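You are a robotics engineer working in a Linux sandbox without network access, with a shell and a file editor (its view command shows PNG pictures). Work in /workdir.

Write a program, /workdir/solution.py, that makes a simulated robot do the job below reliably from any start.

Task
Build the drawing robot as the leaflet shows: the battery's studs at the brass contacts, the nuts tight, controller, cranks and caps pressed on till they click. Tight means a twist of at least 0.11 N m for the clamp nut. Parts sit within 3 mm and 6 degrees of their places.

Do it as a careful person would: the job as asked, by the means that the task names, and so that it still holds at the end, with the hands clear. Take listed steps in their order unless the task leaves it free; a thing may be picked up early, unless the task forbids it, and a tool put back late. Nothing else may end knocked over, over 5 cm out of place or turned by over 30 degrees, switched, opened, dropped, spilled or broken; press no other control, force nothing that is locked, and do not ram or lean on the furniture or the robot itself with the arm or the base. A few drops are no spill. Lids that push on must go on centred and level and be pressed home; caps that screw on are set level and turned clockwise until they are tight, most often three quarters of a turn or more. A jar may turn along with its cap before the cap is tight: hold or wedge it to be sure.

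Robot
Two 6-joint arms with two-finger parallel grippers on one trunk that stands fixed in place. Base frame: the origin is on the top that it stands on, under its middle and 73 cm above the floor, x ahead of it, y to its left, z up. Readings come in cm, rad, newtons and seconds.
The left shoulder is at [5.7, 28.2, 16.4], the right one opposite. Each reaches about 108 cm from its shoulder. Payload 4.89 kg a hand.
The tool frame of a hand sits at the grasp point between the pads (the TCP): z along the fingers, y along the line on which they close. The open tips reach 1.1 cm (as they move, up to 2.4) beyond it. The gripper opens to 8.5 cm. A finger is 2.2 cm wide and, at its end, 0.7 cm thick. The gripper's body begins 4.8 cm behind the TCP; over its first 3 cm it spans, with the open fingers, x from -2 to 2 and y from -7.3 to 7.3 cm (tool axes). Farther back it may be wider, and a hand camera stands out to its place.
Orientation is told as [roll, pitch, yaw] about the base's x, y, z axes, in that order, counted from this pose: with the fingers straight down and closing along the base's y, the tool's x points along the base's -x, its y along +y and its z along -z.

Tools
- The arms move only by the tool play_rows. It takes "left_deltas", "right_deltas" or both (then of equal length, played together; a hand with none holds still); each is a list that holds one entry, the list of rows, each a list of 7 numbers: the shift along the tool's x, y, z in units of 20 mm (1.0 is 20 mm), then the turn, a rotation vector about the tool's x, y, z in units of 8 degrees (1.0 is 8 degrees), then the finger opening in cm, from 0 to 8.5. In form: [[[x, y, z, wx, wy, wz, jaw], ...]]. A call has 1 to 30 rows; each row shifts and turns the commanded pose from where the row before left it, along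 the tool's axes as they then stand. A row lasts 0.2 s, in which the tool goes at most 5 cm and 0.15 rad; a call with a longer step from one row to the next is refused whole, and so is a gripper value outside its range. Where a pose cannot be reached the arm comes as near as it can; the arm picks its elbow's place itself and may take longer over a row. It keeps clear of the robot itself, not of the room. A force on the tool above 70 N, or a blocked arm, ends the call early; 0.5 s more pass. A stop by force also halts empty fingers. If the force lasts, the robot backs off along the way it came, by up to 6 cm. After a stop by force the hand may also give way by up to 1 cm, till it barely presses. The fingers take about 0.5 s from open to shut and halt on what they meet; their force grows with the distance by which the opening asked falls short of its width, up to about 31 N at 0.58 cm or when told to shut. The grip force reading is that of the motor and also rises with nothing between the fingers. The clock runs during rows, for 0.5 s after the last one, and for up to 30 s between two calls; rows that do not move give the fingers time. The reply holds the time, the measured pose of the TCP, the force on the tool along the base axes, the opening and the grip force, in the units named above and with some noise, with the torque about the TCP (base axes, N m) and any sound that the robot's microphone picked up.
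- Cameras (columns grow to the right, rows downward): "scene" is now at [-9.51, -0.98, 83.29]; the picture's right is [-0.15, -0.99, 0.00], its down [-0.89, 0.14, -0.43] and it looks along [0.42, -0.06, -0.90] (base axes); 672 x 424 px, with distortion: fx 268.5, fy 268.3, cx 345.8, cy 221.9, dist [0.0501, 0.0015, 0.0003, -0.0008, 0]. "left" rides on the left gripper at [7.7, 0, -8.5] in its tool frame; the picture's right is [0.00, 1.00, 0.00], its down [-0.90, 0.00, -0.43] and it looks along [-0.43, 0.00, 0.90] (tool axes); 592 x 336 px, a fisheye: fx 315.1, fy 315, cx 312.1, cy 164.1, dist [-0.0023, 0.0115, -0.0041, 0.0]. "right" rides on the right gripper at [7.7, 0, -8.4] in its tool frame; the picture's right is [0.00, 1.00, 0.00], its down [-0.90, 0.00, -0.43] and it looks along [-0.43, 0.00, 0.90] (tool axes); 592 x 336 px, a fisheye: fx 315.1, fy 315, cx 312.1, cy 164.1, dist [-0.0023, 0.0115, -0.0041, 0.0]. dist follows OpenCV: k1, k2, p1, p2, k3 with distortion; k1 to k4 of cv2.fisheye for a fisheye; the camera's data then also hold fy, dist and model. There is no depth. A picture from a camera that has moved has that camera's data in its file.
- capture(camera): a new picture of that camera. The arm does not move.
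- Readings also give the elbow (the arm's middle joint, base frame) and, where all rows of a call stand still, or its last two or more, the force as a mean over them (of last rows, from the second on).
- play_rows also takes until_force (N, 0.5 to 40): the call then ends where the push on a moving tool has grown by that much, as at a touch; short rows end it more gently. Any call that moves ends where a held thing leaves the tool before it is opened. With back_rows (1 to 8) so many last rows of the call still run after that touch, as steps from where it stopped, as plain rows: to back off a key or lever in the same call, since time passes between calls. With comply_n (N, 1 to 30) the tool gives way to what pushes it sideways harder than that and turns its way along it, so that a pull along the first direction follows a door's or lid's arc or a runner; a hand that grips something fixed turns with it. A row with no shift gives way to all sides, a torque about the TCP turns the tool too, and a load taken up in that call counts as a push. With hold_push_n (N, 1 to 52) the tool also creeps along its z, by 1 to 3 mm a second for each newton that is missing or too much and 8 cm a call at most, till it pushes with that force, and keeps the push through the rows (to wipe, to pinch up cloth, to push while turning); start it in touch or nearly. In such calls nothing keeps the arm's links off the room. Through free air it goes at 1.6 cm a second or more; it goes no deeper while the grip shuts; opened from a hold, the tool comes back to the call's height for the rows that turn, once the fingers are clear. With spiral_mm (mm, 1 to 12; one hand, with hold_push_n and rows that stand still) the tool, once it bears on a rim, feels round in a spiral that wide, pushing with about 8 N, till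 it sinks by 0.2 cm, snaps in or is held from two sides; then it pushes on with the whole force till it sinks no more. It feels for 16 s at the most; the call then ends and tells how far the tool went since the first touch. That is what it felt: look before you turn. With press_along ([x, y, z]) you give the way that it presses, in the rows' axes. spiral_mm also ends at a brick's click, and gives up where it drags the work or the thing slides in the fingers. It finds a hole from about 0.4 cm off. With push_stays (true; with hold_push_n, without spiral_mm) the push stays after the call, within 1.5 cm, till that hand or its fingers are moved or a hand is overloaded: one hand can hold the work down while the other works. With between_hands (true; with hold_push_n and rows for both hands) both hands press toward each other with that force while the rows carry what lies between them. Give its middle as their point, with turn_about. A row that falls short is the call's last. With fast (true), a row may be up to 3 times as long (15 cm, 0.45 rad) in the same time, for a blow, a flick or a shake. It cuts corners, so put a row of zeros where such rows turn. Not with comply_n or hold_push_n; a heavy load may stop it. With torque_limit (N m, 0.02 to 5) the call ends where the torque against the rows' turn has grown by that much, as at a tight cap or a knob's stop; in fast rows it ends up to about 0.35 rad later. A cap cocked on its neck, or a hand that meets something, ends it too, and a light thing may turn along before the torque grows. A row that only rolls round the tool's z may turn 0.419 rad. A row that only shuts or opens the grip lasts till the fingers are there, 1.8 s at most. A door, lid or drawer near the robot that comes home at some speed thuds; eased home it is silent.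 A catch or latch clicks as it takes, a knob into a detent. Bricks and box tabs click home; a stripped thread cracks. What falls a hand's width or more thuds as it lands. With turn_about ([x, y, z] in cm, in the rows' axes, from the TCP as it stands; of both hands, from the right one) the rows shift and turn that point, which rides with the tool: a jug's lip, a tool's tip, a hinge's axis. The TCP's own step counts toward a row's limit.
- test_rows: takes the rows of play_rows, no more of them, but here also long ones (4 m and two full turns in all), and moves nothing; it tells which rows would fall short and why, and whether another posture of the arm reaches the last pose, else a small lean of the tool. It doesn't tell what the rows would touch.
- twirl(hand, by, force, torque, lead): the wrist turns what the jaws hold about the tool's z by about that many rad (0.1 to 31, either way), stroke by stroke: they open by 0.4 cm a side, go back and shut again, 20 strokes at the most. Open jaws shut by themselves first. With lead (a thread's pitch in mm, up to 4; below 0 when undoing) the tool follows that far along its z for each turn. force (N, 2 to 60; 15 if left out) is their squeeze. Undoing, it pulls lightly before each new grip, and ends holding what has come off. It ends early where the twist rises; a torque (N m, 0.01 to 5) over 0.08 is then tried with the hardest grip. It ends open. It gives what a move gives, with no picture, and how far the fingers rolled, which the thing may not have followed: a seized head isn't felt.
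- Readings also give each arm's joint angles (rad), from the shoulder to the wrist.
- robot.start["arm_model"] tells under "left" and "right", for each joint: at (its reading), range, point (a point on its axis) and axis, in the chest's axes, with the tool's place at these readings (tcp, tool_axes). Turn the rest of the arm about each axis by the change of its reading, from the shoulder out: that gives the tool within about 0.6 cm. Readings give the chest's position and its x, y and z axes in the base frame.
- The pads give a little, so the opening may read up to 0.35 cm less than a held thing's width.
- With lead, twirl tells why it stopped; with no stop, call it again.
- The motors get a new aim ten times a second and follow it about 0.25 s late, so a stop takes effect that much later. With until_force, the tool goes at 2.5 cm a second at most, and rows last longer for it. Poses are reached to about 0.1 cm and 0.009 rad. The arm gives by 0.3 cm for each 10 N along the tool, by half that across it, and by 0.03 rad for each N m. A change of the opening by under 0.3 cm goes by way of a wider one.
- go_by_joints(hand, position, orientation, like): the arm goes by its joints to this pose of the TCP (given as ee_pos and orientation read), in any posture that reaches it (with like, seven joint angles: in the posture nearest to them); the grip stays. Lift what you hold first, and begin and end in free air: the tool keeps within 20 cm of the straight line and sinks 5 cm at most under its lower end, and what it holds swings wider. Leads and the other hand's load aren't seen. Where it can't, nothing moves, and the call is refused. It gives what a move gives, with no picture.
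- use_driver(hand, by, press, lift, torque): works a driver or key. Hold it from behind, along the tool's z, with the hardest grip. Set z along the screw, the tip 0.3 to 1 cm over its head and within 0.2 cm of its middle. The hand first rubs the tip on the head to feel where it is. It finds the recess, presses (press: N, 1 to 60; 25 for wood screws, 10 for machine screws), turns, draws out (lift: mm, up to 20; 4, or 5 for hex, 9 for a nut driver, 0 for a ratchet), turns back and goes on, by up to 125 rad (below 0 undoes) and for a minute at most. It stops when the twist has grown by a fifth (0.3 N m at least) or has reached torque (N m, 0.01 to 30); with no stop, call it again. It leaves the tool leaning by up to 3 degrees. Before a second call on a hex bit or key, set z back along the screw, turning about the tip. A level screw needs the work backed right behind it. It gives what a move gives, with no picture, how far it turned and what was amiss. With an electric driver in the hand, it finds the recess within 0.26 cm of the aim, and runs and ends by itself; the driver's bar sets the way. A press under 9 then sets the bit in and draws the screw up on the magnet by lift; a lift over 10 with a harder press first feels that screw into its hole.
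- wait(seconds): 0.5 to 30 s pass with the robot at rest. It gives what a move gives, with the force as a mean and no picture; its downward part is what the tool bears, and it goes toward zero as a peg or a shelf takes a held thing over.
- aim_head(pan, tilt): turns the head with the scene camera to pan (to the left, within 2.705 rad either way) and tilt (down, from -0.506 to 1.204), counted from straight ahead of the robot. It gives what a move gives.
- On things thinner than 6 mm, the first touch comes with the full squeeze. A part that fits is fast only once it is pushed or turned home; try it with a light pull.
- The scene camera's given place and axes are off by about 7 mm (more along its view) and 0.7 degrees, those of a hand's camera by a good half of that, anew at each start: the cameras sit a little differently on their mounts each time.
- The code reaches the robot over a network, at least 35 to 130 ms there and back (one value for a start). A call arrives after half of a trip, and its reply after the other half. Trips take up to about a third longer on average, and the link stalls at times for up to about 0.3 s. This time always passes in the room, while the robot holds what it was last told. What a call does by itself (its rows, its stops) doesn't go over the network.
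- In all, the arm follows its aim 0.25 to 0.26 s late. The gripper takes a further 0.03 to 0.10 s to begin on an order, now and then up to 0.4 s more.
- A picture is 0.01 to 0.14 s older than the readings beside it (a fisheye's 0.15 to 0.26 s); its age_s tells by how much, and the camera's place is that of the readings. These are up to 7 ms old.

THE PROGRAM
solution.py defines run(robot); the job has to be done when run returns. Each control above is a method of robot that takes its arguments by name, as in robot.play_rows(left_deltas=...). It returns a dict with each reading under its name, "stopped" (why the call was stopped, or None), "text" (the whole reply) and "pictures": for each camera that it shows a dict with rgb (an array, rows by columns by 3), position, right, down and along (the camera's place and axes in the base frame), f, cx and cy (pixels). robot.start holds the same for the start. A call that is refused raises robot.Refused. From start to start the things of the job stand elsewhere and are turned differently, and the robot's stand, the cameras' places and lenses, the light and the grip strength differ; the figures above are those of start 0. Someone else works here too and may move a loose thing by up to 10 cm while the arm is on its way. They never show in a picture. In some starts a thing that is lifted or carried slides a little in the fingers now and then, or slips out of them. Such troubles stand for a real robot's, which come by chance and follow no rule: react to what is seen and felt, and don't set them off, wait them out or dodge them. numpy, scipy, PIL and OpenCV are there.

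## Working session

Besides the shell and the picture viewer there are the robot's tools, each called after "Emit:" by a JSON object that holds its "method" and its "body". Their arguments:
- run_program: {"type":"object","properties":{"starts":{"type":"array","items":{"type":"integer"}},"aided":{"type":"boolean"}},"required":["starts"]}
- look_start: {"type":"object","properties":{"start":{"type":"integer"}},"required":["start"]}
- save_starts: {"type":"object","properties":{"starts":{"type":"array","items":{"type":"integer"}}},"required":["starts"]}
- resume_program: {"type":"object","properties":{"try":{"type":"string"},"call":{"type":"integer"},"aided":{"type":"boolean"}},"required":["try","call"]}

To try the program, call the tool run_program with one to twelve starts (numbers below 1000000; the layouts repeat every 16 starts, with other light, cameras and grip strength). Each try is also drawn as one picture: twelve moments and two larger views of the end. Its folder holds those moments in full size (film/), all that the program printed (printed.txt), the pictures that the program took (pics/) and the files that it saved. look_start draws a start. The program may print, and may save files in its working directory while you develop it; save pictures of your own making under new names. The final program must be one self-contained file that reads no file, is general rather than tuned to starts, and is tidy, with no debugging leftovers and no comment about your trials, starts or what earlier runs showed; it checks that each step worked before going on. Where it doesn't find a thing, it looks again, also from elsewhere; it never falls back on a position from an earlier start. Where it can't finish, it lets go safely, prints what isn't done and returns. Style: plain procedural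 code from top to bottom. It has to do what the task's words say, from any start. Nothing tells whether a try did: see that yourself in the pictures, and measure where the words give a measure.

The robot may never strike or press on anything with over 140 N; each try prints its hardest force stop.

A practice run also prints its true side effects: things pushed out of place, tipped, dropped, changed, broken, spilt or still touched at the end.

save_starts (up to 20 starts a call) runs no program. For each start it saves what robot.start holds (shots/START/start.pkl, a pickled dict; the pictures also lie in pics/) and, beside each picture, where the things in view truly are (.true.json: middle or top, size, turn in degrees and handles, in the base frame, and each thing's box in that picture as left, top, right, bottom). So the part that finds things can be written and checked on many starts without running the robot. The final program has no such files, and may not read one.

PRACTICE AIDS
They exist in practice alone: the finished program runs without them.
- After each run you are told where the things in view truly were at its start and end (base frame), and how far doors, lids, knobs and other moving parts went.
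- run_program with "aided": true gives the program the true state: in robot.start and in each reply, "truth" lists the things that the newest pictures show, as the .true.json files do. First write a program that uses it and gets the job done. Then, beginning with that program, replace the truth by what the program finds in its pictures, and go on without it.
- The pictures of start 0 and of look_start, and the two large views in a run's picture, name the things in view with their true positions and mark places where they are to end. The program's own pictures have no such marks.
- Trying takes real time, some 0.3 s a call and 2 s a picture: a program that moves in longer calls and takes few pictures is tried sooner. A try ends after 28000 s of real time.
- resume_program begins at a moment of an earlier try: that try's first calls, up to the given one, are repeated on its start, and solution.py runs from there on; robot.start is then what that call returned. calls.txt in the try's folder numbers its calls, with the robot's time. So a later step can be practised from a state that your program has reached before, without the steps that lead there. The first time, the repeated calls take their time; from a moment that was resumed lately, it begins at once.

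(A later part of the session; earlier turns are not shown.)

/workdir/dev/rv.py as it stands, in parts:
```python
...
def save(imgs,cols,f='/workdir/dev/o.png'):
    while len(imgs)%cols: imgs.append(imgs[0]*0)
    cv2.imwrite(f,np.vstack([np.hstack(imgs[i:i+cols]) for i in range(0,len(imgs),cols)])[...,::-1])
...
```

Emit:
{"method": "run_program", "body": {"starts": [512,513,514,515,516,517,518,519,520,521,522,523]}}

```text
start 512: the program ran to its end; ended at 913 s after 513 calls; force stops 0; side effects: none; picture: runs/026_start512/film.png
truly, at the start (base frame, cm): blue servo middle [14.8, -7.1, 3.3], turned 45.0 degrees; blue link middle [4.9, -22.6, 1.4], turned -45.0 degrees; orange servo middle [38.2, 16.3, 3.3], turned 45.0 degrees; orange link middle [53.7, 26.2, 1.4], turned -45.0 degrees; servo bar middle [23.0, -31.5, 1.4], turned 45.0 degrees; elbow spacer middle [53.7, 16.3, 1.4], turned 45.0 degrees; drawing tile middle [52.3, 3.5, 1.5], turned 45.0 degrees; pen carriage middle [58.0, 10.6, 3.9], turned 45.0 degrees; plotter pen middle [62.9, 15.6, 5.6], turned 45.0 degrees; block battery middle [17.0, -26.9, 1.8], turned 135.0 degrees; plotter controller middle [27.2, -20.2, 1.7], turned 45.0 degrees; clamp nut middle [6.7, -13.1, 1.6], turned 45.0 degrees; clamp nut middle [44.2, 24.4, 1.6], turned 45.0 degrees; blue crank middle [19.6, -14.4, 2.3], turned 45.0 degrees; orange crank middle [45.5, 11.5, 2.8], turned 45.0 degrees; blue elbow cap middle [10.3, -18.7, 1.6], turned 45.0 degrees
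truly, at the end (base frame, cm): blue servo middle [26.5, 0.4, 4.2], turned 46.0 degrees; blue link middle [31.4, -5.6, 7.3], turned 0.0 degrees; orange servo middle [30.8, 4.7, 4.2], turned 45.0 degrees; orange link middle [36.8, -0.1, 8.3], turned -89.0 degrees; servo bar middle [27.7, 3.4, 5.9], turned 45.0 degrees; elbow spacer middle [36.6, 5.9, 7.2], turned 60.0 degrees; drawing tile middle [36.8, -5.7, 2.4], turned 45.0 degrees; pen carriage middle [36.9, -5.6, 6.0], turned 2.0 degrees; plotter pen middle [36.8, -5.7, 7.7], turned 15.0 degrees; block battery middle [41.2, -0.7, 2.7], turned 45.0 degrees; plotter controller middle [31.8, -10.1, 2.6], turned 45.0 degrees; clamp nut middle [23.4, -0.9, 7.1], turned 26.0 degrees; clamp nut middle [32.1, 7.7, 7.1], turned 27.0 degrees; blue crank middle [26.3, -2.8, 7.2], turned 46.0 degrees; orange crank middle [33.9, 5.0, 7.7], turned 45.0 degrees; blue elbow cap middle [25.4, -5.6, 8.5], turned 60.0 degrees

start 513: the program ran to its end; ended at 876 s after 499 calls; force stops 0; side effects: none; picture: runs/026_start513/film.png
truly, at the start (base frame, cm): blue servo middle [42.4, -20.5, 3.3], turned 135.0 degrees; blue link middle [58.0, -30.4, 1.4], turned 45.0 degrees; orange servo middle [19.1, 2.8, 3.3], turned 135.0 degrees; orange link middle [9.2, 18.4, 1.4], turned 45.0 degrees; servo bar middle [66.8, -12.4, 1.4], turned 135.0 degrees; elbow spacer middle [19.1, 18.4, 1.4], turned 135.0 degrees; drawing tile middle [31.8, 17.0, 1.5], turned 135.0 degrees; pen carriage middle [24.7, 22.6, 3.9], turned 135.0 degrees; plotter pen middle [19.8, 27.6, 5.6], turned 135.0 degrees; block battery middle [62.2, -18.4, 1.8], turned -135.0 degrees; plotter controller middle [55.5, -8.1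, 1.7], turned 135.0 degrees; clamp nut middle [48.4, -28.6, 1.6], turned 135.0 degrees; clamp nut middle [11.0, 8.8, 1.6], turned 135.0 degrees; blue crank middle [49.8, -15.8, 2.3], turned 135.0 degrees; orange crank middle [23.8, 10.2, 2.8], turned 135.0 degrees; blue elbow cap middle [54.1, -25.1, 1.6], turned 135.0 degrees
truly, at the end (base frame, cm): blue servo middle [34.9, -8.9, 4.2], turned 136.0 degrees; blue link middle [41.0, -4.0, 7.3], turned 89.0 degrees; orange servo middle [30.7, -4.6, 4.2], turned 134.0 degrees; orange link middle [35.5, 1.5, 8.3], turned 1.0 degrees; servo bar middle [32.0, -7.7, 5.9], turned 135.0 degrees; elbow spacer middle [29.5, 1.3, 7.2], turned 91.0 degrees; drawing tile middle [41.0, 1.5, 2.4], turned 135.0 degrees; pen carriage middle [41.1, 1.6, 6.0], turned 157.0 degrees; plotter pen middle [41.1, 1.6, 7.7], turned 166.0 degrees; block battery middle [36.1, 5.9, 2.7], turned 135.0 degrees; plotter controller middle [45.4, -3.5, 2.6], turned 135.0 degrees; clamp nut middle [36.3, -11.9, 7.1], turned 91.0 degrees; clamp nut middle [27.7, -3.3, 7.1], turned 73.0 degrees; blue crank middle [38.0, -9.1, 7.2], turned 135.0 degrees; orange crank middle [30.4, -1.4, 7.7], turned 135.0 degrees; blue elbow cap middle [40.8, -10.0, 8.5], turned 150.0 degrees

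start 514: the program ran to its end; ended at 1016 s after 594 calls; force stops 0; side effects: none; picture: runs/026_start514/film.png
truly, at the start (base frame, cm): blue servo middle [14.8, -7.1, 3.3], turned 45.0 degrees; blue link middle [4.9, -22.6, 1.4], turned -45.0 degrees; orange servo middle [38.2, 16.3, 3.3], turned 45.0 degrees; orange link middle [53.7, 26.2, 1.4], turned -45.0 degrees; servo bar middle [23.0, -31.5, 1.4], turned 45.0 degrees; elbow spacer middle [53.7, 16.3, 1.4], turned 45.0 degrees; drawing tile middle [52.3, 3.5, 1.5], turned 45.0 degrees; pen carriage middle [58.0, 10.6, 3.9], turned 45.0 degrees; plotter pen middle [62.9, 15.6, 5.6], turned 45.0 degrees; block battery middle [17.0, -26.9, 1.8], turned 135.0 degrees; plotter controller middle [27.2, -20.2, 1.7], turned 45.0 degrees; clamp nut middle [6.7, -13.1, 1.6], turned 45.0 degrees; clamp nut middle [44.2, 24.4, 1.6], turned 45.0 degrees; blue crank middle [19.6, -14.4, 2.3], turned 45.0 degrees; orange crank middle [45.5, 11.5, 2.8], turned 45.0 degrees; blue elbow cap middle [10.3, -18.7, 1.6], turned 45.0 degrees
truly, at the end (base frame, cm): blue servo middle [26.4, 0.4, 4.2], turned 46.0 degrees; blue link middle [31.3, -5.7, 7.3], turned -1.0 degrees; orange servo middle [30.7, 4.6, 4.2], turned 44.0 degrees; orange link middle [36.8, -0.2, 8.3], turned -89.0 degrees; servo bar middle [27.7, 3.3, 5.9], turned 45.0 degrees; elbow spacer middle [36.6, 5.7, 7.2], turned 75.0 degrees; drawing tile middle [36.8, -5.7, 2.4], turned 45.0 degrees; pen carriage middle [36.9, -5.8, 6.0], turned 1.0 degrees; plotter pen middle [37.0, -5.7, 7.7], turned 106.0 degrees; block battery middle [41.2, -0.8, 2.7], turned 45.0 degrees; plotter controller middle [31.8, -10.1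, 2.6], turned 45.0 degrees; clamp nut middle [23.4, -1.0, 7.1], turned 33.0 degrees; clamp nut middle [32.0, 7.6, 7.1], turned 15.0 degrees; blue crank middle [26.2, -2.7, 7.2], turned 45.0 degrees; orange crank middle [33.9, 4.8, 7.7], turned 44.0 degrees; blue elbow cap middle [25.3, -5.5, 8.5], turned 75.0 degrees

start 515: the program ran to its end; ended at 952 s after 586 calls; force stops 0; side effects: none; picture: runs/026_start515/film.png
truly, at the start (base frame, cm): blue servo middle [21.9, 0.0, 3.3], turned 45.0 degrees; blue link middle [12.0, -15.5, 1.4], turned -45.0 degrees; orange servo middle [45.3, 23.3, 3.3], turned 45.0 degrees; orange link middle [60.8, 33.3, 1.4], turned -45.0 degrees; servo bar middle [30.1, -24.4, 1.4], turned 45.0 degrees; elbow spacer middle [60.8, 23.3, 1.4], turned 45.0 degrees; drawing tile middle [59.4, 10.6, 1.5], turned 45.0 degrees; pen carriage middle [65.1, 17.7, 3.9], turned 45.0 degrees; plotter pen middle [70.0, 22.6, 5.6], turned 45.0 degrees; block battery middle [24.0, -19.8, 1.8], turned 135.0 degrees; plotter controller middle [34.3, -13.1, 1.7], turned 45.0 degrees; clamp nut middle [13.8, -6.0, 1.6], turned 45.0 degrees; clamp nut middle [51.3, 31.5, 1.6], turned 45.0 degrees; blue crank middle [26.6, -7.3, 2.3], turned 45.0 degrees; orange crank middle [52.6, 18.6, 2.8], turned 45.0 degrees; blue elbow cap middle [17.3, -11.7, 1.6], turned 45.0 degrees
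truly, at the end (base frame, cm): blue servo middle [33.6, 7.4, 4.2], turned 46.0 degrees; blue link middle [38.4, 1.4, 7.3], turned -1.0 degrees; orange servo middle [37.8, 11.7, 4.2], turned 45.0 degrees; orange link middle [43.9, 6.9, 8.3], turned -89.0 degrees; servo bar middle [34.8, 10.5, 5.9], turned 45.0 degrees; elbow spacer middle [43.7, 12.9, 7.2], turned 60.0 degrees; drawing tile middle [43.9, 1.4, 2.4], turned 45.0 degrees; pen carriage middle [44.0, 1.3, 6.0], turned 0.0 degrees; plotter pen middle [43.9, 1.3, 7.7], turned 105.0 degrees; block battery middle [48.2, 6.3, 2.7], turned 45.0 degrees; plotter controller middle [39.0, -3.0, 2.6], turned 45.0 degrees; clamp nut middle [30.5, 6.1, 7.1], turned 29.0 degrees; clamp nut middle [39.1, 14.7, 7.1], turned -42.0 degrees; blue crank middle [33.4, 4.3, 7.2], turned 45.0 degrees; orange crank middle [40.9, 12.0, 7.7], turned 45.0 degrees; blue elbow cap middle [32.4, 1.5, 8.5], turned 15.0 degrees

start 516: the program ran to its end; ended at 902 s after 501 calls; force stops 0; side effects: none; picture: runs/026_start516/film.png
truly, at the start (base frame, cm): blue servo middle [14.8, -7.1, 3.3], turned 45.0 degrees; blue link middle [4.9, -22.6, 1.4], turned -45.0 degrees; orange servo middle [38.2, 16.3, 3.3], turned 45.0 degrees; orange link middle [53.7, 26.2, 1.4], turned -45.0 degrees; servo bar middle [23.0, -31.5, 1.4], turned 45.0 degrees; elbow spacer middle [53.7, 16.3, 1.4], turned 45.0 degrees; drawing tile middle [52.3, 3.5, 1.5], turned 45.0 degrees; pen carriage middle [58.0, 10.6, 3.9], turned 45.0 degrees; plotter pen middle [62.9, 15.6, 5.6], turned 45.0 degrees; block battery middle [17.0, -26.9, 1.8], turned 135.0 degrees; plotter controller middle [27.2, -20.2, 1.7], turned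 45.0 degrees; clamp nut middle [6.7, -13.1, 1.6], turned 45.0 degrees; clamp nut middle [44.2, 24.4, 1.6], turned 45.0 degrees; blue crank middle [19.6, -14.4, 2.3], turned 45.0 degrees; orange crank middle [45.5, 11.5, 2.8], turned 45.0 degrees; blue elbow cap middle [10.3, -18.7, 1.6], turned 45.0 degrees
truly, at the end (base frame, cm): blue servo middle [26.5, 0.4, 4.2], turned 46.0 degrees; blue link middle [31.4, -5.6, 7.3], turned 0.0 degrees; orange servo middle [30.7, 4.7, 4.2], turned 44.0 degrees; orange link middle [36.7, -0.1, 8.3], turned -90.0 degrees; servo bar middle [27.7, 3.4, 5.9], turned 44.0 degrees; elbow spacer middle [36.6, 5.8, 7.2], turned 75.0 degrees; drawing tile middle [36.8, -5.7, 2.4], turned 45.0 degrees; pen carriage middle [36.8, -5.6, 6.0], turned 90.0 degrees; plotter pen middle [36.9, -5.7, 7.7], turned -15.0 degrees; block battery middle [41.2, -0.7, 2.7], turned 45.0 degrees; plotter controller middle [31.8, -10.1, 2.6], turned 45.0 degrees; clamp nut middle [23.4, -1.0, 7.1], turned 27.0 degrees; clamp nut middle [32.1, 7.6, 7.1], turned 27.0 degrees; blue crank middle [26.3, -2.8, 7.2], turned 46.0 degrees; orange crank middle [33.9, 4.9, 7.7], turned 45.0 degrees; blue elbow cap middle [25.4, -5.6, 8.5], turned 46.0 degrees

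start 517: the program ran to its end; ended at 936 s after 537 calls; force stops 0; side effects: none; picture: runs/026_start517/film.png
truly, at the start (base frame, cm): blue servo middle [14.8, -7.1, 3.3], turned 45.0 degrees; blue link middle [4.9, -22.6, 1.4], turned -45.0 degrees; orange servo middle [38.2, 16.3, 3.3], turned 45.0 degrees; orange link middle [53.7, 26.2, 1.4], turned -45.0 degrees; servo bar middle [23.0, -31.5, 1.4], turned 45.0 degrees; elbow spacer middle [53.7, 16.3, 1.4], turned 45.0 degrees; drawing tile middle [52.3, 3.5, 1.5], turned 45.0 degrees; pen carriage middle [58.0, 10.6, 3.9], turned 45.0 degrees; plotter pen middle [62.9, 15.6, 5.6], turned 45.0 degrees; block battery middle [17.0, -26.9, 1.8], turned 135.0 degrees; plotter controller middle [27.2, -20.2, 1.7], turned 45.0 degrees; clamp nut middle [6.7, -13.1, 1.6], turned 45.0 degrees; clamp nut middle [44.2, 24.4, 1.6], turned 45.0 degrees; blue crank middle [19.6, -14.4, 2.3], turned 45.0 degrees; orange crank middle [45.5, 11.5, 2.8], turned 45.0 degrees; blue elbow cap middle [10.3, -18.7, 1.6], turned 45.0 degrees
truly, at the end (base frame, cm): blue servo middle [26.5, 0.4, 4.2], turned 45.0 degrees; blue link middle [31.3, -5.6, 7.3], turned -1.0 degrees; orange servo middle [30.8, 4.7, 4.2], turned 44.0 degrees; orange link middle [36.7, -0.1, 8.3], turned -90.0 degrees; servo bar middle [27.7, 3.4, 5.9], turned 45.0 degrees; elbow spacer middle [36.7, 5.8, 7.2], turned 75.0 degrees; drawing tile middle [36.8, -5.7, 2.4], turned 45.0 degrees; pen carriage middle [36.8, -5.6, 6.0], turned 1.0 degrees; plotter pen middle [36.8, -5.7, 7.7], turned 105.0 degrees; block battery middle [41.2, -0.7, 2.7], turned 45.0 degrees; plotter controller middle [31.9, -10.1,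 2.6], turned 45.0 degrees; clamp nut middle [23.5, -0.9, 7.1], turned 30.0 degrees; clamp nut middle [32.1, 7.7, 7.1], turned 27.0 degrees; blue crank middle [26.3, -2.7, 7.2], turned 45.0 degrees; orange crank middle [34.0, 4.9, 7.7], turned 44.0 degrees; blue elbow cap middle [25.3, -5.5, 8.5], turned 15.0 degrees

start 518: the program ran to its end; ended at 851 s after 489 calls; force stops 0; side effects: none; picture: runs/026_start518/film.png
truly, at the start (base frame, cm): blue servo middle [14.8, -7.1, 3.3], turned 45.0 degrees; blue link middle [4.9, -22.6, 1.4], turned -45.0 degrees; orange servo middle [38.2, 16.3, 3.3], turned 45.0 degrees; orange link middle [53.7, 26.2, 1.4], turned -45.0 degrees; servo bar middle [23.0, -31.5, 1.4], turned 45.0 degrees; elbow spacer middle [53.7, 16.3, 1.4], turned 45.0 degrees; drawing tile middle [52.3, 3.5, 1.5], turned 45.0 degrees; pen carriage middle [58.0, 10.6, 3.9], turned 45.0 degrees; plotter pen middle [62.9, 15.6, 5.6], turned 45.0 degrees; block battery middle [17.0, -26.9, 1.8], turned 135.0 degrees; plotter controller middle [27.2, -20.2, 1.7], turned 45.0 degrees; clamp nut middle [6.7, -13.1, 1.6], turned 45.0 degrees; clamp nut middle [44.2, 24.4, 1.6], turned 45.0 degrees; blue crank middle [19.6, -14.4, 2.3], turned 45.0 degrees; orange crank middle [45.5, 11.5, 2.8], turned 45.0 degrees; blue elbow cap middle [10.3, -18.7, 1.6], turned 45.0 degrees
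truly, at the end (base frame, cm): blue servo middle [26.5, 0.4, 4.2], turned 45.0 degrees; blue link middle [31.3, -5.6, 7.3], turned -1.0 degrees; orange servo middle [30.8, 4.6, 4.2], turned 44.0 degrees; orange link middle [36.8, -0.2, 8.3], turned -89.0 degrees; servo bar middle [27.7, 3.4, 5.9], turned 45.0 degrees; elbow spacer middle [36.7, 5.8, 7.2], turned 75.0 degrees; drawing tile middle [36.8, -5.7, 2.4], turned 45.0 degrees; pen carriage middle [36.9, -5.7, 6.0], turned 60.0 degrees; plotter pen middle [36.8, -5.7, 7.7], turned 15.0 degrees; block battery middle [41.1, -0.7, 2.7], turned 45.0 degrees; plotter controller middle [31.8, -10.1, 2.6], turned 45.0 degrees; clamp nut middle [23.4, -1.0, 7.1], turned 29.0 degrees; clamp nut middle [32.1, 7.7, 7.1], turned 28.0 degrees; blue crank middle [26.2, -2.7, 7.2], turned 45.0 degrees; orange crank middle [33.9, 4.9, 7.7], turned 44.0 degrees; blue elbow cap middle [25.3, -5.5, 8.5], turned 12.0 degrees

start 519: the program ran to its end; ended at 907 s after 519 calls; force stops 0; side effects: none; picture: runs/026_start519/film.png
truly, at the start (base frame, cm): blue servo middle [21.9, 0.0, 3.3], turned 45.0 degrees; blue link middle [12.0, -15.5, 1.4], turned -45.0 degrees; orange servo middle [45.3, 23.3, 3.3], turned 45.0 degrees; orange link middle [60.8, 33.3, 1.4], turned -45.0 degrees; servo bar middle [30.1, -24.4, 1.4], turned 45.0 degrees; elbow spacer middle [60.8, 23.3, 1.4], turned 45.0 degrees; drawing tile middle [59.4, 10.6, 1.5], turned 45.0 degrees; pen carriage middle [65.1, 17.7, 3.9], turned 45.0 degrees; plotter pen middle [70.0, 22.6, 5.6], turned 45.0 degrees; block battery middle [24.0, -19.8, 1.8], turned 135.0 degrees; plotter controller middle [34.3, -13.1, 1.7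], turned 45.0 degrees; clamp nut middle [13.8, -6.0, 1.6], turned 45.0 degrees; clamp nut middle [51.3, 31.5, 1.6], turned 45.0 degrees; blue crank middle [26.6, -7.3, 2.3], turned 45.0 degrees; orange crank middle [52.6, 18.6, 2.8], turned 45.0 degrees; blue elbow cap middle [17.3, -11.7, 1.6], turned 45.0 degrees
truly, at the end (base frame, cm): blue servo middle [33.5, 7.5, 4.2], turned 45.0 degrees; blue link middle [38.3, 1.5, 7.3], turned -1.0 degrees; orange servo middle [37.8, 11.8, 4.2], turned 44.0 degrees; orange link middle [43.8, 7.0, 8.3], turned -90.0 degrees; servo bar middle [34.7, 10.5, 5.9], turned 45.0 degrees; elbow spacer middle [43.8, 12.9, 7.2], turned 59.0 degrees; drawing tile middle [43.9, 1.4, 2.4], turned 45.0 degrees; pen carriage middle [43.9, 1.4, 6.0], turned 90.0 degrees; plotter pen middle [43.8, 1.4, 7.7], turned 106.0 degrees; block battery middle [48.3, 6.4, 2.7], turned 45.0 degrees; plotter controller middle [38.9, -3.0, 2.6], turned 45.0 degrees; clamp nut middle [30.5, 6.2, 7.1], turned 34.0 degrees; clamp nut middle [39.1, 14.8, 7.1], turned 27.0 degrees; blue crank middle [33.3, 4.4, 7.2], turned 45.0 degrees; orange crank middle [41.0, 12.0, 7.7], turned 44.0 degrees; blue elbow cap middle [32.4, 1.6, 8.5], turned 75.0 degrees

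start 520: the program ran to its end; ended at 909 s after 507 calls; force stops 0; side effects: none; picture: runs/026_start520/film.png
truly, at the start (base frame, cm): blue servo middle [14.8, -7.1, 3.3], turned 45.0 degrees; blue link middle [4.9, -22.6, 1.4], turned -45.0 degrees; orange servo middle [38.2, 16.3, 3.3], turned 45.0 degrees; orange link middle [53.7, 26.2, 1.4], turned -45.0 degrees; servo bar middle [23.0, -31.5, 1.4], turned 45.0 degrees; elbow spacer middle [53.7, 16.3, 1.4], turned 45.0 degrees; drawing tile middle [52.3, 3.5, 1.5], turned 45.0 degrees; pen carriage middle [58.0, 10.6, 3.9], turned 45.0 degrees; plotter pen middle [62.9, 15.6, 5.6], turned 45.0 degrees; block battery middle [17.0, -26.9, 1.8], turned 135.0 degrees; plotter controller middle [27.2, -20.2, 1.7], turned 45.0 degrees; clamp nut middle [6.7, -13.1, 1.6], turned 45.0 degrees; clamp nut middle [44.2, 24.4, 1.6], turned 45.0 degrees; blue crank middle [19.6, -14.4, 2.3], turned 45.0 degrees; orange crank middle [45.5, 11.5, 2.8], turned 45.0 degrees; blue elbow cap middle [10.3, -18.7, 1.6], turned 45.0 degrees
truly, at the end (base frame, cm): blue servo middle [26.4, 0.3, 4.2], turned 45.0 degrees; blue link middle [31.2, -5.6, 7.3], turned -1.0 degrees; orange servo middle [30.7, 4.7, 4.2], turned 45.0 degrees; orange link middle [36.7, -0.1, 8.3], turned -90.0 degrees; servo bar middle [27.8, 3.3, 5.9], turned 45.0 degrees; elbow spacer middle [36.6, 5.8, 7.2], turned 59.0 degrees; drawing tile middle [36.8, -5.7, 2.4], turned 45.0 degrees; pen carriage middle [36.7, -5.7, 6.0], turned 0.0 degrees; plotter pen middle [36.7, -5.8, 7.7], turned 30.0 degrees; block battery middle [41.1, -0.7, 2.7], turned 45.0 degrees; plotter controller middle [31.8, -10.1, 2.6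], turned 45.0 degrees; clamp nut middle [23.4, -1.0, 7.1], turned 31.0 degrees; clamp nut middle [32.0, 7.6, 7.1], turned 29.0 degrees; blue crank middle [26.2, -2.8, 7.2], turned 45.0 degrees; orange crank middle [33.9, 4.9, 7.7], turned 45.0 degrees; blue elbow cap middle [25.2, -5.6, 8.5], turned 45.0 degrees

start 521: the program ran to its end; ended at 913 s after 528 calls; force stops 0; side effects: none; picture: runs/026_start521/film.png
truly, at the start (base frame, cm): blue servo middle [21.9, 0.0, 3.3], turned 45.0 degrees; blue link middle [12.0, -15.5, 1.4], turned -45.0 degrees; orange servo middle [45.3, 23.3, 3.3], turned 45.0 degrees; orange link middle [60.8, 33.3, 1.4], turned -45.0 degrees; servo bar middle [30.1, -24.4, 1.4], turned 45.0 degrees; elbow spacer middle [60.8, 23.3, 1.4], turned 45.0 degrees; drawing tile middle [59.4, 10.6, 1.5], turned 45.0 degrees; pen carriage middle [65.1, 17.7, 3.9], turned 45.0 degrees; plotter pen middle [70.0, 22.6, 5.6], turned 45.0 degrees; block battery middle [24.0, -19.8, 1.8], turned 135.0 degrees; plotter controller middle [34.3, -13.1, 1.7], turned 45.0 degrees; clamp nut middle [13.8, -6.0, 1.6], turned 45.0 degrees; clamp nut middle [51.3, 31.5, 1.6], turned 45.0 degrees; blue crank middle [26.6, -7.3, 2.3], turned 45.0 degrees; orange crank middle [52.6, 18.6, 2.8], turned 45.0 degrees; blue elbow cap middle [17.3, -11.7, 1.6], turned 45.0 degrees
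truly, at the end (base frame, cm): blue servo middle [33.5, 7.4, 4.2], turned 45.0 degrees; blue link middle [38.3, 1.5, 7.3], turned 0.0 degrees; orange servo middle [37.8, 11.7, 4.2], turned 45.0 degrees; orange link middle [43.8, 7.0, 8.3], turned -90.0 degrees; servo bar middle [34.8, 10.4, 5.9], turned 45.0 degrees; elbow spacer middle [43.7, 12.9, 7.2], turned 76.0 degrees; drawing tile middle [43.8, 1.4, 2.4], turned 45.0 degrees; pen carriage middle [43.8, 1.4, 6.0], turned 0.0 degrees; plotter pen middle [43.8, 1.3, 7.7], turned 102.0 degrees; block battery middle [48.2, 6.3, 2.7], turned 45.0 degrees; plotter controller middle [38.9, -3.0, 2.6], turned 45.0 degrees; clamp nut middle [30.5, 6.1, 7.1], turned 33.0 degrees; clamp nut middle [39.1, 14.7, 7.1], turned -4.0 degrees; blue crank middle [33.2, 4.3, 7.2], turned 45.0 degrees; orange crank middle [41.0, 12.0, 7.7], turned 45.0 degrees; blue elbow cap middle [32.3, 1.5, 8.5], turned 75.0 degrees

start 522: the program ran to its end; ended at 927 s after 522 calls; force stops 0; side effects: none; picture: runs/026_start522/film.png
truly, at the start (base frame, cm): blue servo middle [14.8, -7.1, 3.3], turned 45.0 degrees; blue link middle [4.9, -22.6, 1.4], turned -45.0 degrees; orange servo middle [38.2, 16.3, 3.3], turned 45.0 degrees; orange link middle [53.7, 26.2, 1.4], turned -45.0 degrees; servo bar middle [23.0, -31.5, 1.4], turned 45.0 degrees; elbow spacer middle [53.7, 16.3, 1.4], turned 45.0 degrees; drawing tile middle [52.3, 3.5, 1.5], turned 45.0 degrees; pen carriage middle [58.0, 10.6, 3.9], turned 45.0 degrees; plotter pen middle [62.9, 15.6, 5.6], turned 45.0 degrees; block battery middle [17.0, -26.9, 1.8], turned 135.0 degrees; plotter controller middle [27.2, -20.2, 1.7], turned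 45.0 degrees; clamp nut middle [6.7, -13.1, 1.6], turned 45.0 degrees; clamp nut middle [44.2, 24.4, 1.6], turned 45.0 degrees; blue crank middle [19.6, -14.4, 2.3], turned 45.0 degrees; orange crank middle [45.5, 11.5, 2.8], turned 45.0 degrees; blue elbow cap middle [10.3, -18.7, 1.6], turned 45.0 degrees
truly, at the end (base frame, cm): blue servo middle [26.5, 0.4, 4.2], turned 46.0 degrees; blue link middle [31.3, -5.6, 7.3], turned -1.0 degrees; orange servo middle [30.8, 4.6, 4.2], turned 45.0 degrees; orange link middle [36.8, -0.2, 8.3], turned -90.0 degrees; servo bar middle [27.8, 3.4, 5.9], turned 45.0 degrees; elbow spacer middle [36.7, 5.7, 7.2], turned 59.0 degrees; drawing tile middle [36.8, -5.7, 2.4], turned 45.0 degrees; pen carriage middle [36.8, -5.7, 6.0], turned 90.0 degrees; plotter pen middle [36.8, -5.6, 7.7], turned 105.0 degrees; block battery middle [41.2, -0.7, 2.7], turned 45.0 degrees; plotter controller middle [31.8, -10.1, 2.6], turned 45.0 degrees; clamp nut middle [23.4, -1.0, 7.1], turned 28.0 degrees; clamp nut middle [32.1, 7.6, 7.1], turned 34.0 degrees; blue crank middle [26.3, -2.8, 7.2], turned 45.0 degrees; orange crank middle [34.0, 4.9, 7.7], turned 44.0 degrees; blue elbow cap middle [25.3, -5.5, 8.5], turned 75.0 degrees

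start 523: the program ran to its end; ended at 317 s after 246 calls; force stops 0; side effects: none; picture: runs/026_start523/film.png
truly, at the start (base frame, cm): blue servo middle [21.9, 0.0, 3.3], turned 45.0 degrees; blue link middle [12.0, -15.5, 1.4], turned -45.0 degrees; orange servo middle [45.3, 23.3, 3.3], turned 45.0 degrees; orange link middle [60.8, 33.3, 1.4], turned -45.0 degrees; servo bar middle [30.1, -24.4, 1.4], turned 45.0 degrees; elbow spacer middle [60.8, 23.3, 1.4], turned 45.0 degrees; drawing tile middle [59.4, 10.6, 1.5], turned 45.0 degrees; pen carriage middle [65.1, 17.7, 3.9], turned 45.0 degrees; plotter pen middle [70.0, 22.6, 5.6], turned 45.0 degrees; block battery middle [24.0, -19.8, 1.8], turned 135.0 degrees; plotter controller middle [34.3, -13.1, 1.7], turned 45.0 degrees; clamp nut middle [13.8, -6.0, 1.6], turned 45.0 degrees; clamp nut middle [51.3, 31.5, 1.6], turned 45.0 degrees; blue crank middle [26.6, -7.3, 2.3], turned 45.0 degrees; orange crank middle [52.6, 18.6, 2.8], turned 45.0 degrees; blue elbow cap middle [17.3, -11.7, 1.6], turned 45.0 degrees
truly, at the end (base frame, cm): blue servo middle [33.6, 7.4, 4.2], turned 45.0 degrees; blue link middle [12.0, -15.5, 1.4], turned -45.0 degrees; orange servo middle [37.8, 11.6, 4.2], turned 45.0 degrees; orange link middle [60.8, 33.2, 1.4], turned -45.0 degrees; servo bar middle [22.4, 10.7, 0.9], turned 43.0 degrees; elbow spacer middle [60.8, 23.3, 1.4], turned 45.0 degrees; drawing tile middle [43.8, 1.4, 2.4], turned 45.0 degrees; pen carriage middle [65.1, 17.7, 3.9], turned 45.0 degrees; plotter pen middle [70.0, 22.6, 5.6], turned 45.0 degrees; block battery middle [48.2, 6.3, 2.7], turned 45.0 degrees; plotter controller middle [38.9, -3.0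, 2.6], turned 45.0 degrees; clamp nut middle [13.8, -6.0, 1.6], turned 45.0 degrees; clamp nut middle [51.3, 31.5, 1.6], turned 45.0 degrees; blue crank middle [26.6, -7.4, 2.3], turned 45.0 degrees; orange crank middle [52.6, 18.6, 2.8], turned 45.0 degrees; blue elbow cap middle [17.3, -11.7, 1.6], turned 45.0 degrees
Stopped: the bar lies where the hand cannot grip it. Not done: fitting the bar, fitting the first nut, fitting the second nut, fitting the orange crank, fitting the blue crank, fitting the spacer, fitting the carriage, fitting the blue link, fitting the orange link, fitting the pen, fitting the orange cap, fitting the blue cap, centring the pen.
```

```bash
cd /workdir; md5sum solution.py final_v1.py; ls runs/026_start523 runs/026_start523/pics | head -80; wc -l runs/026_start523/calls.txt; head -5 runs/026_start523/calls.txt | cut -c1-300
```

```text
c6c8bbb7346550e4fa2f868e8655e6a4  solution.py
c6c8bbb7346550e4fa2f868e8655e6a4  final_v1.py
runs/026_start523:
calls.txt
film
film.png
pics
printed.txt
solution.py

runs/026_start523/pics:
000_left.json
000_left.png
000_right.json
000_right.png
000_scene.json
000_scene.png
005_right.json
005_right.png
008_right.json
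008_right.png
012_right.json
012_right.png
015_right.json
015_right.png
019_right.json
019_right.png
022_right.json
022_right.png
026_right.json
026_right.png
030_right.json
030_right.png
033_right.json
033_right.png
037_right.json
037_right.png
040_right.json
040_right.png
043_right.json
043_right.png
047_right.json
047_right.png
050_right.json
050_right.png
056_right.json
056_right.png
060_right.json
060_right.png
068_right.json
068_right.png
072_right.json
072_right.png
075_right.json
075_right.png
079_right.json
079_right.png
083_right.json
083_right.png
088_right.json
088_right.png
095_right.json
095_right.png
099_right.json
099_right.png
102_right.json
102_right.png
106_right.json
106_right.png
112_right.json
112_right.png
115_right.json
115_right.png
130_right.json
130_right.png
133_right.json
133_right.png
136_right.json
136_right.png
140_right.json
140_right.png
144_right.json
246 runs/026_start523/calls.txt
1 3.2 s play_rows
2 3.3 s test_rows
3 8.9 s play_rows
4 8.9 s capture
5 9.5 s test_rows
```

View /workdir/runs/026_start523/film.png

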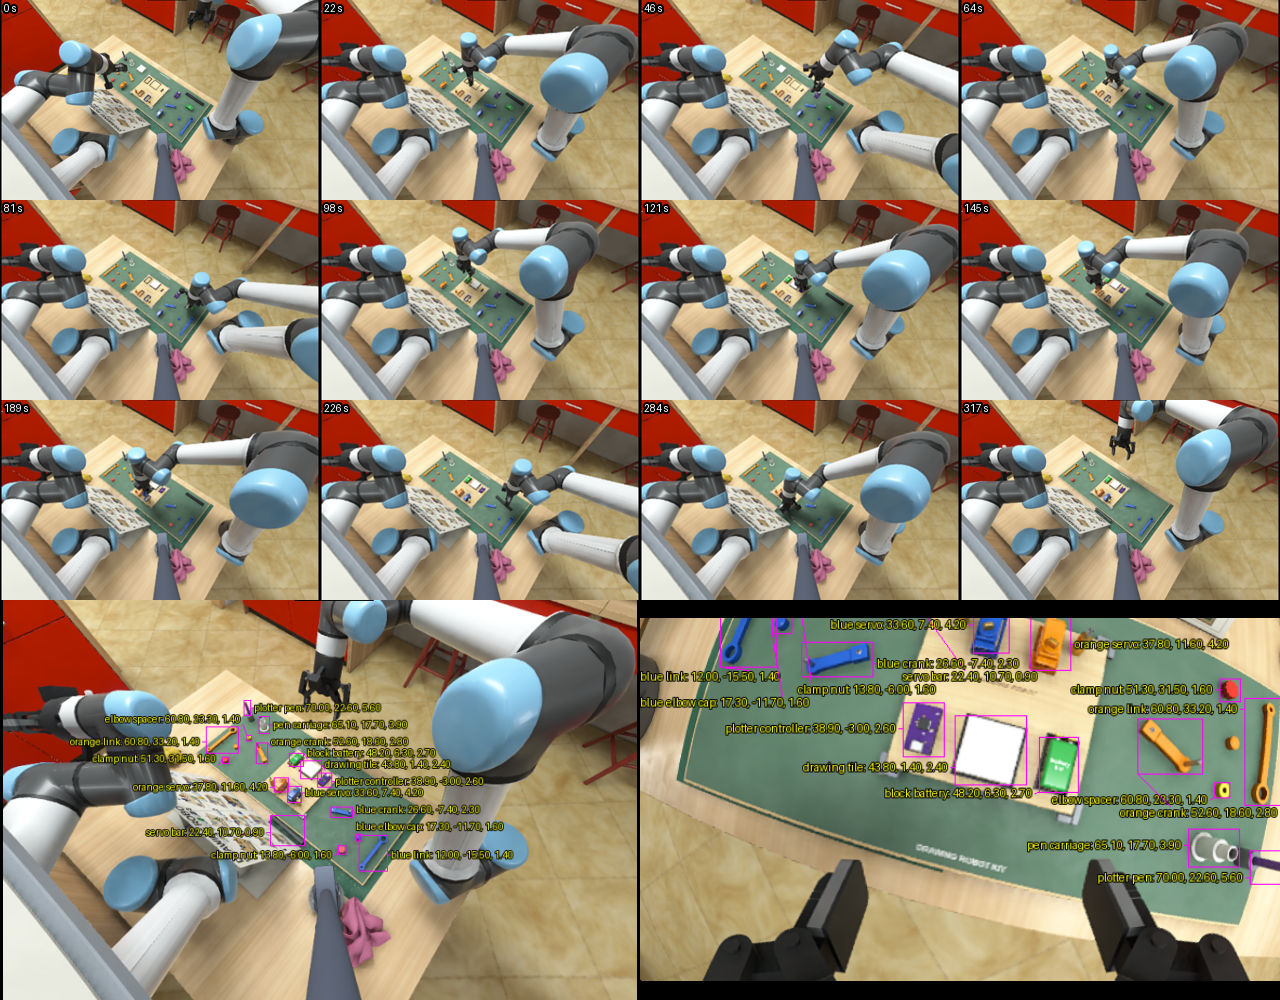

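```bash
cd /workdir; ls runs/026_start523/pics/*.png | xargs -n1 basename | tail -24 | tr '\n' ' '; echo; sed -n 175,246p runs/026_start523/calls.txt | tr '\n' ';'; echo; ls dev; cat src/p5_dev.py | head -120
```

```text
177_right.png 186_right.png 189_right.png 192_right.png 195_right.png 203_right.png 206_right.png 210_right.png 213_right.png 230_right.png 234_right.png 237_right.png 240_right.png 243_right.png 251_right.png 254_right.png 257_right.png 260_right.png 264_right.png 267_right.png 270_right.png 273_right.png 276_right.png 279_right.png 
175 219.8 s capture;176 220.2 s test_rows;177 223.5 s play_rows;178 223.6 s capture;179 223.8 s test_rows;180 225.6 s play_rows;181 225.7 s capture;182 225.8 s test_rows;183 229.6 s play_rows;184 229.6 s capture;185 233.0 s test_rows;186 237.6 s play_rows;187 240.3 s play_rows;188 241.1 s play_rows;189 242.9 s play_rows;190 243.9 s play_rows;191 245.8 s play_rows;192 246.4 s test_rows;193 249.3 s play_rows;194 253.1 s play_rows;195 254.1 s play_rows;196 255.1 s play_rows;197 255.4 s test_rows;198 261.1 s play_rows;199 261.2 s capture;200 261.9 s test_rows;201 267.4 s play_rows;202 267.5 s capture;203 267.6 s test_rows;204 271.4 s play_rows;205 271.5 s capture;206 271.7 s test_rows;207 276.4 s play_rows;208 276.5 s capture;209 278.9 s test_rows;210 280.3 s play_rows;211 280.3 s capture;212 284.2 s play_rows;213 285.0 s play_rows;214 286.1 s play_rows;215 287.1 s play_rows;216 287.3 s test_rows;217 289.9 s play_rows;218 289.9 s capture;219 290.5 s test_rows;220 292.3 s play_rows;221 292.4 s capture;222 292.8 s test_rows;223 295.6 s play_rows;224 295.6 s capture;225 296.3 s test_rows;226 297.7 s play_rows;227 297.8 s capture;228 298.5 s test_rows;229 300.1 s play_rows;230 300.1 s capture;231 300.7 s test_rows;232 302.3 s play_rows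;233 302.3 s capture;234 303.0 s test_rows;235 305.8 s play_rows;236 305.9 s capture;237 306.6 s test_rows;238 308.1 s play_rows;239 308.2 s capture;240 308.9 s test_rows;241 310.5 s play_rows;242 310.5 s capture;243 311.0 s test_rows;244 313.2 s play_rows;245 313.2 s capture;246 316.8 s play_rows;
ba.pkl
ba.py
ba0.pkl
ba1.pkl
base0.py
base1.py
bench.py
bench_held.pkl
bench_placed.pkl
bench_pre.pkl
bench_survey.pkl
bfall.pkl
bfall.py
cam.py
coll.py
drops.py
e1.py
e2.py
e3.py
e4.py
e5.py
e6.py
kin.py
ld.py
lg
models0.py
o.png
off.py
px.pkl
px.py
rv.py
st.py
st2.py
stats.py
stats_015_start0.pkl
stats_015_start3.pkl
t1.py
t10.py
t11.py
t12.py
t13.py
t14.py
t2.py
t20.py
t21.py
t22.py
t23.py
t24.py
t25.py
t3.py
t30.py
t31.py
t32.py
t33.py
t4.py
t40.py
t41.py
t42.py
t43.py
t44.py
t45.py
t46.py
t47.py
t48.py
t49.pkl
t49.py
t5.py
t50.py
t51.py
t52.pkl
t52.py
t53.py
t54.py
t55.py
t56.py
t57.py
t58.pkl
t58.py
t59.py
t6.py
t60.py
t61.py
t62.py
t63.py
t64.py
t65.py
t66.py
t67.py
t68.py
t69.py
t7.py
t70.py
t71.py
t72.py
t73.py
t74.py
t75.py
t76.py
t77.py
t78.py
t8.py
t9.py
vis.py


# ---- DEV
import pickle, base64
np.set_printoptions(precision=3, suppress=True, linewidth=200)
D = SimpleNamespace(calls=0, views=[], truth=None, log=open('log.txt', 'w'))
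def note(*a):
    a = [round(float(x), 3) if isinstance(x, (float, np.floating)) else x for x in a]
    print('%d %.0fs' % (D.calls, S.reply['time_s']), *a, file=D.log, flush=True)
def in_kit(M):
    K = inv(S.world['base']) @ M
    return np.r_[K[:3, 3], np.degrees(yaw_of(K))].round(2)
def state():
    return {k: v for k, v in vars(S).items() if k not in ('robot', 'reply', 'heard')}
def logview(view):
    D.views.append(dict(call=D.calls, tool=view.tool, opening=view.opening, state=pickle.dumps(state()), truth=D.truth, time=S.reply['time_s']))
    pickle.dump(D.views, open('views.pkl', 'wb'))
def checkpoint(tag):
    note('== CHECKPOINT', tag)
    pickle.dump(state(), open('cp_%d.pkl' % D.calls, 'wb'))
PLAIN = ('time_s', 'left', 'right', 'chest', 'head')
class Counting:
    def __init__(self, robot): self.r = robot; self.Refused = robot.Refused; self.start = robot.start
    def __getattr__(self, k):
        f = getattr(self.r, k)
        def call(**kw):
            r = f(**kw); D.calls += 1
            if r.get('truth'): D.truth = r['truth']
            extra = [l for l in r['text'].split('\n') if l and not l.startswith(PLAIN) and 'changed by as much' not in l and not l.startswith('truth')]
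            if extra and k not in ('capture', 'test_rows'): note('   TEXT', k, ' | '.join(extra)[:400])
            return r
        return call
class Resumed(Exception): pass
def dev_begin():
    S.robot = Counting(S.robot)
    if RESUME is None: return False
    D.calls = RESUME[0]
    vars(S).update(pickle.loads(base64.b64decode(RESUME[1])))
    return True
def status(tag, goal):
    d = inv(goal) @ held_pose()
    note('  ', tag, 'off', d[:3, 3].round(2), 'F', reading('contact_force'), 'T', reading('wrist_torque'), 'jaw', reading('opening'))
TRUTH_NAMES = {'tile': 'drawing tile', 'battery': 'block battery', 'controller': 'plotter controller', 'bar': 'servo bar', 'first nut': 'clamp nut', 'second nut': 'clamp nut',
               'spacer': 'elbow spacer', 'carriage': 'pen carriage', 'pen': 'plotter pen', 'orange cap': 'orange elbow cap', 'blue cap': 'blue elbow cap'}
def truth_gap(name, M):
    if not D.truth: return ''
    body = corners(SHAPES[name]); c = apply(M, (body.min(0) + body.max(0)) / 2)
    ts = [t for t in D.truth if t['name'] == TRUTH_NAMES.get(name, name)]
    if not ts: return 'T-'
    t = min(ts, key=lambda t: norm(c - t['centre']))
    return 'T%s y%.0f t%s' % (np.round(t['centre'] - c, 1), t['yaw'], t['tilt'])
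def dev_end():
    note('END', S.done)
    if D.truth:
        try:
            look_at(S.world['base'][:3, 3], 28)
            for t in D.truth: note('FINAL', t['name'], apply(inv(S.world['base']), t['centre']).round(2), round(t['yaw'] - np.degrees(yaw_of(S.world['base']))), 'tilt', t['tilt'])
        except Exception as e: note('final look failed', e)
```

```bash
cd /workdir; python3 - <<'E'
from PIL import Image, ImageDraw
ns=[203,206,210,213,230,234,237,240,243,251,254,257]
ims=[Image.open(f'runs/026_start523/pics/{n:03d}_right.png').convert('RGB').resize((444,252)) for n in ns]
o=Image.new('RGB',(444*3,252*4))
for i,(n,im) in enumerate(zip(ns,ims)):
    ImageDraw.Draw(im).text((4,4),str(n),fill=(255,255,0)); o.paste(im,(444*(i%3),252*(i//3)))
o.save('dev/o.png')
E
sed -n 135,175p runs/026_start523/calls.txt | tr '\n' ';'
```

```text
135 173.1 s capture;136 173.2 s test_rows;137 175.2 s play_rows;138 175.2 s capture;139 175.5 s test_rows;140 178.2 s play_rows;141 178.3 s capture;142 178.7 s test_rows;143 180.6 s play_rows;144 180.6 s capture;145 184.6 s play_rows;146 185.3 s play_rows;147 186.3 s play_rows;148 186.3 s capture;149 186.6 s test_rows;150 189.2 s play_rows;151 189.2 s capture;152 191.9 s play_rows;153 192.7 s play_rows;154 193.8 s play_rows;155 198.8 s play_rows;156 199.8 s play_rows;157 200.8 s play_rows;158 201.9 s play_rows;159 202.0 s capture;160 202.2 s test_rows;161 204.1 s play_rows;162 204.2 s capture;163 204.4 s test_rows;164 207.2 s play_rows;165 207.2 s capture;166 207.5 s test_rows;167 209.9 s play_rows;168 210.0 s capture;169 213.7 s play_rows;170 214.4 s play_rows;171 215.4 s play_rows;172 216.4 s play_rows;173 216.6 s test_rows;174 219.7 s play_rows;175 219.8 s capture;
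```

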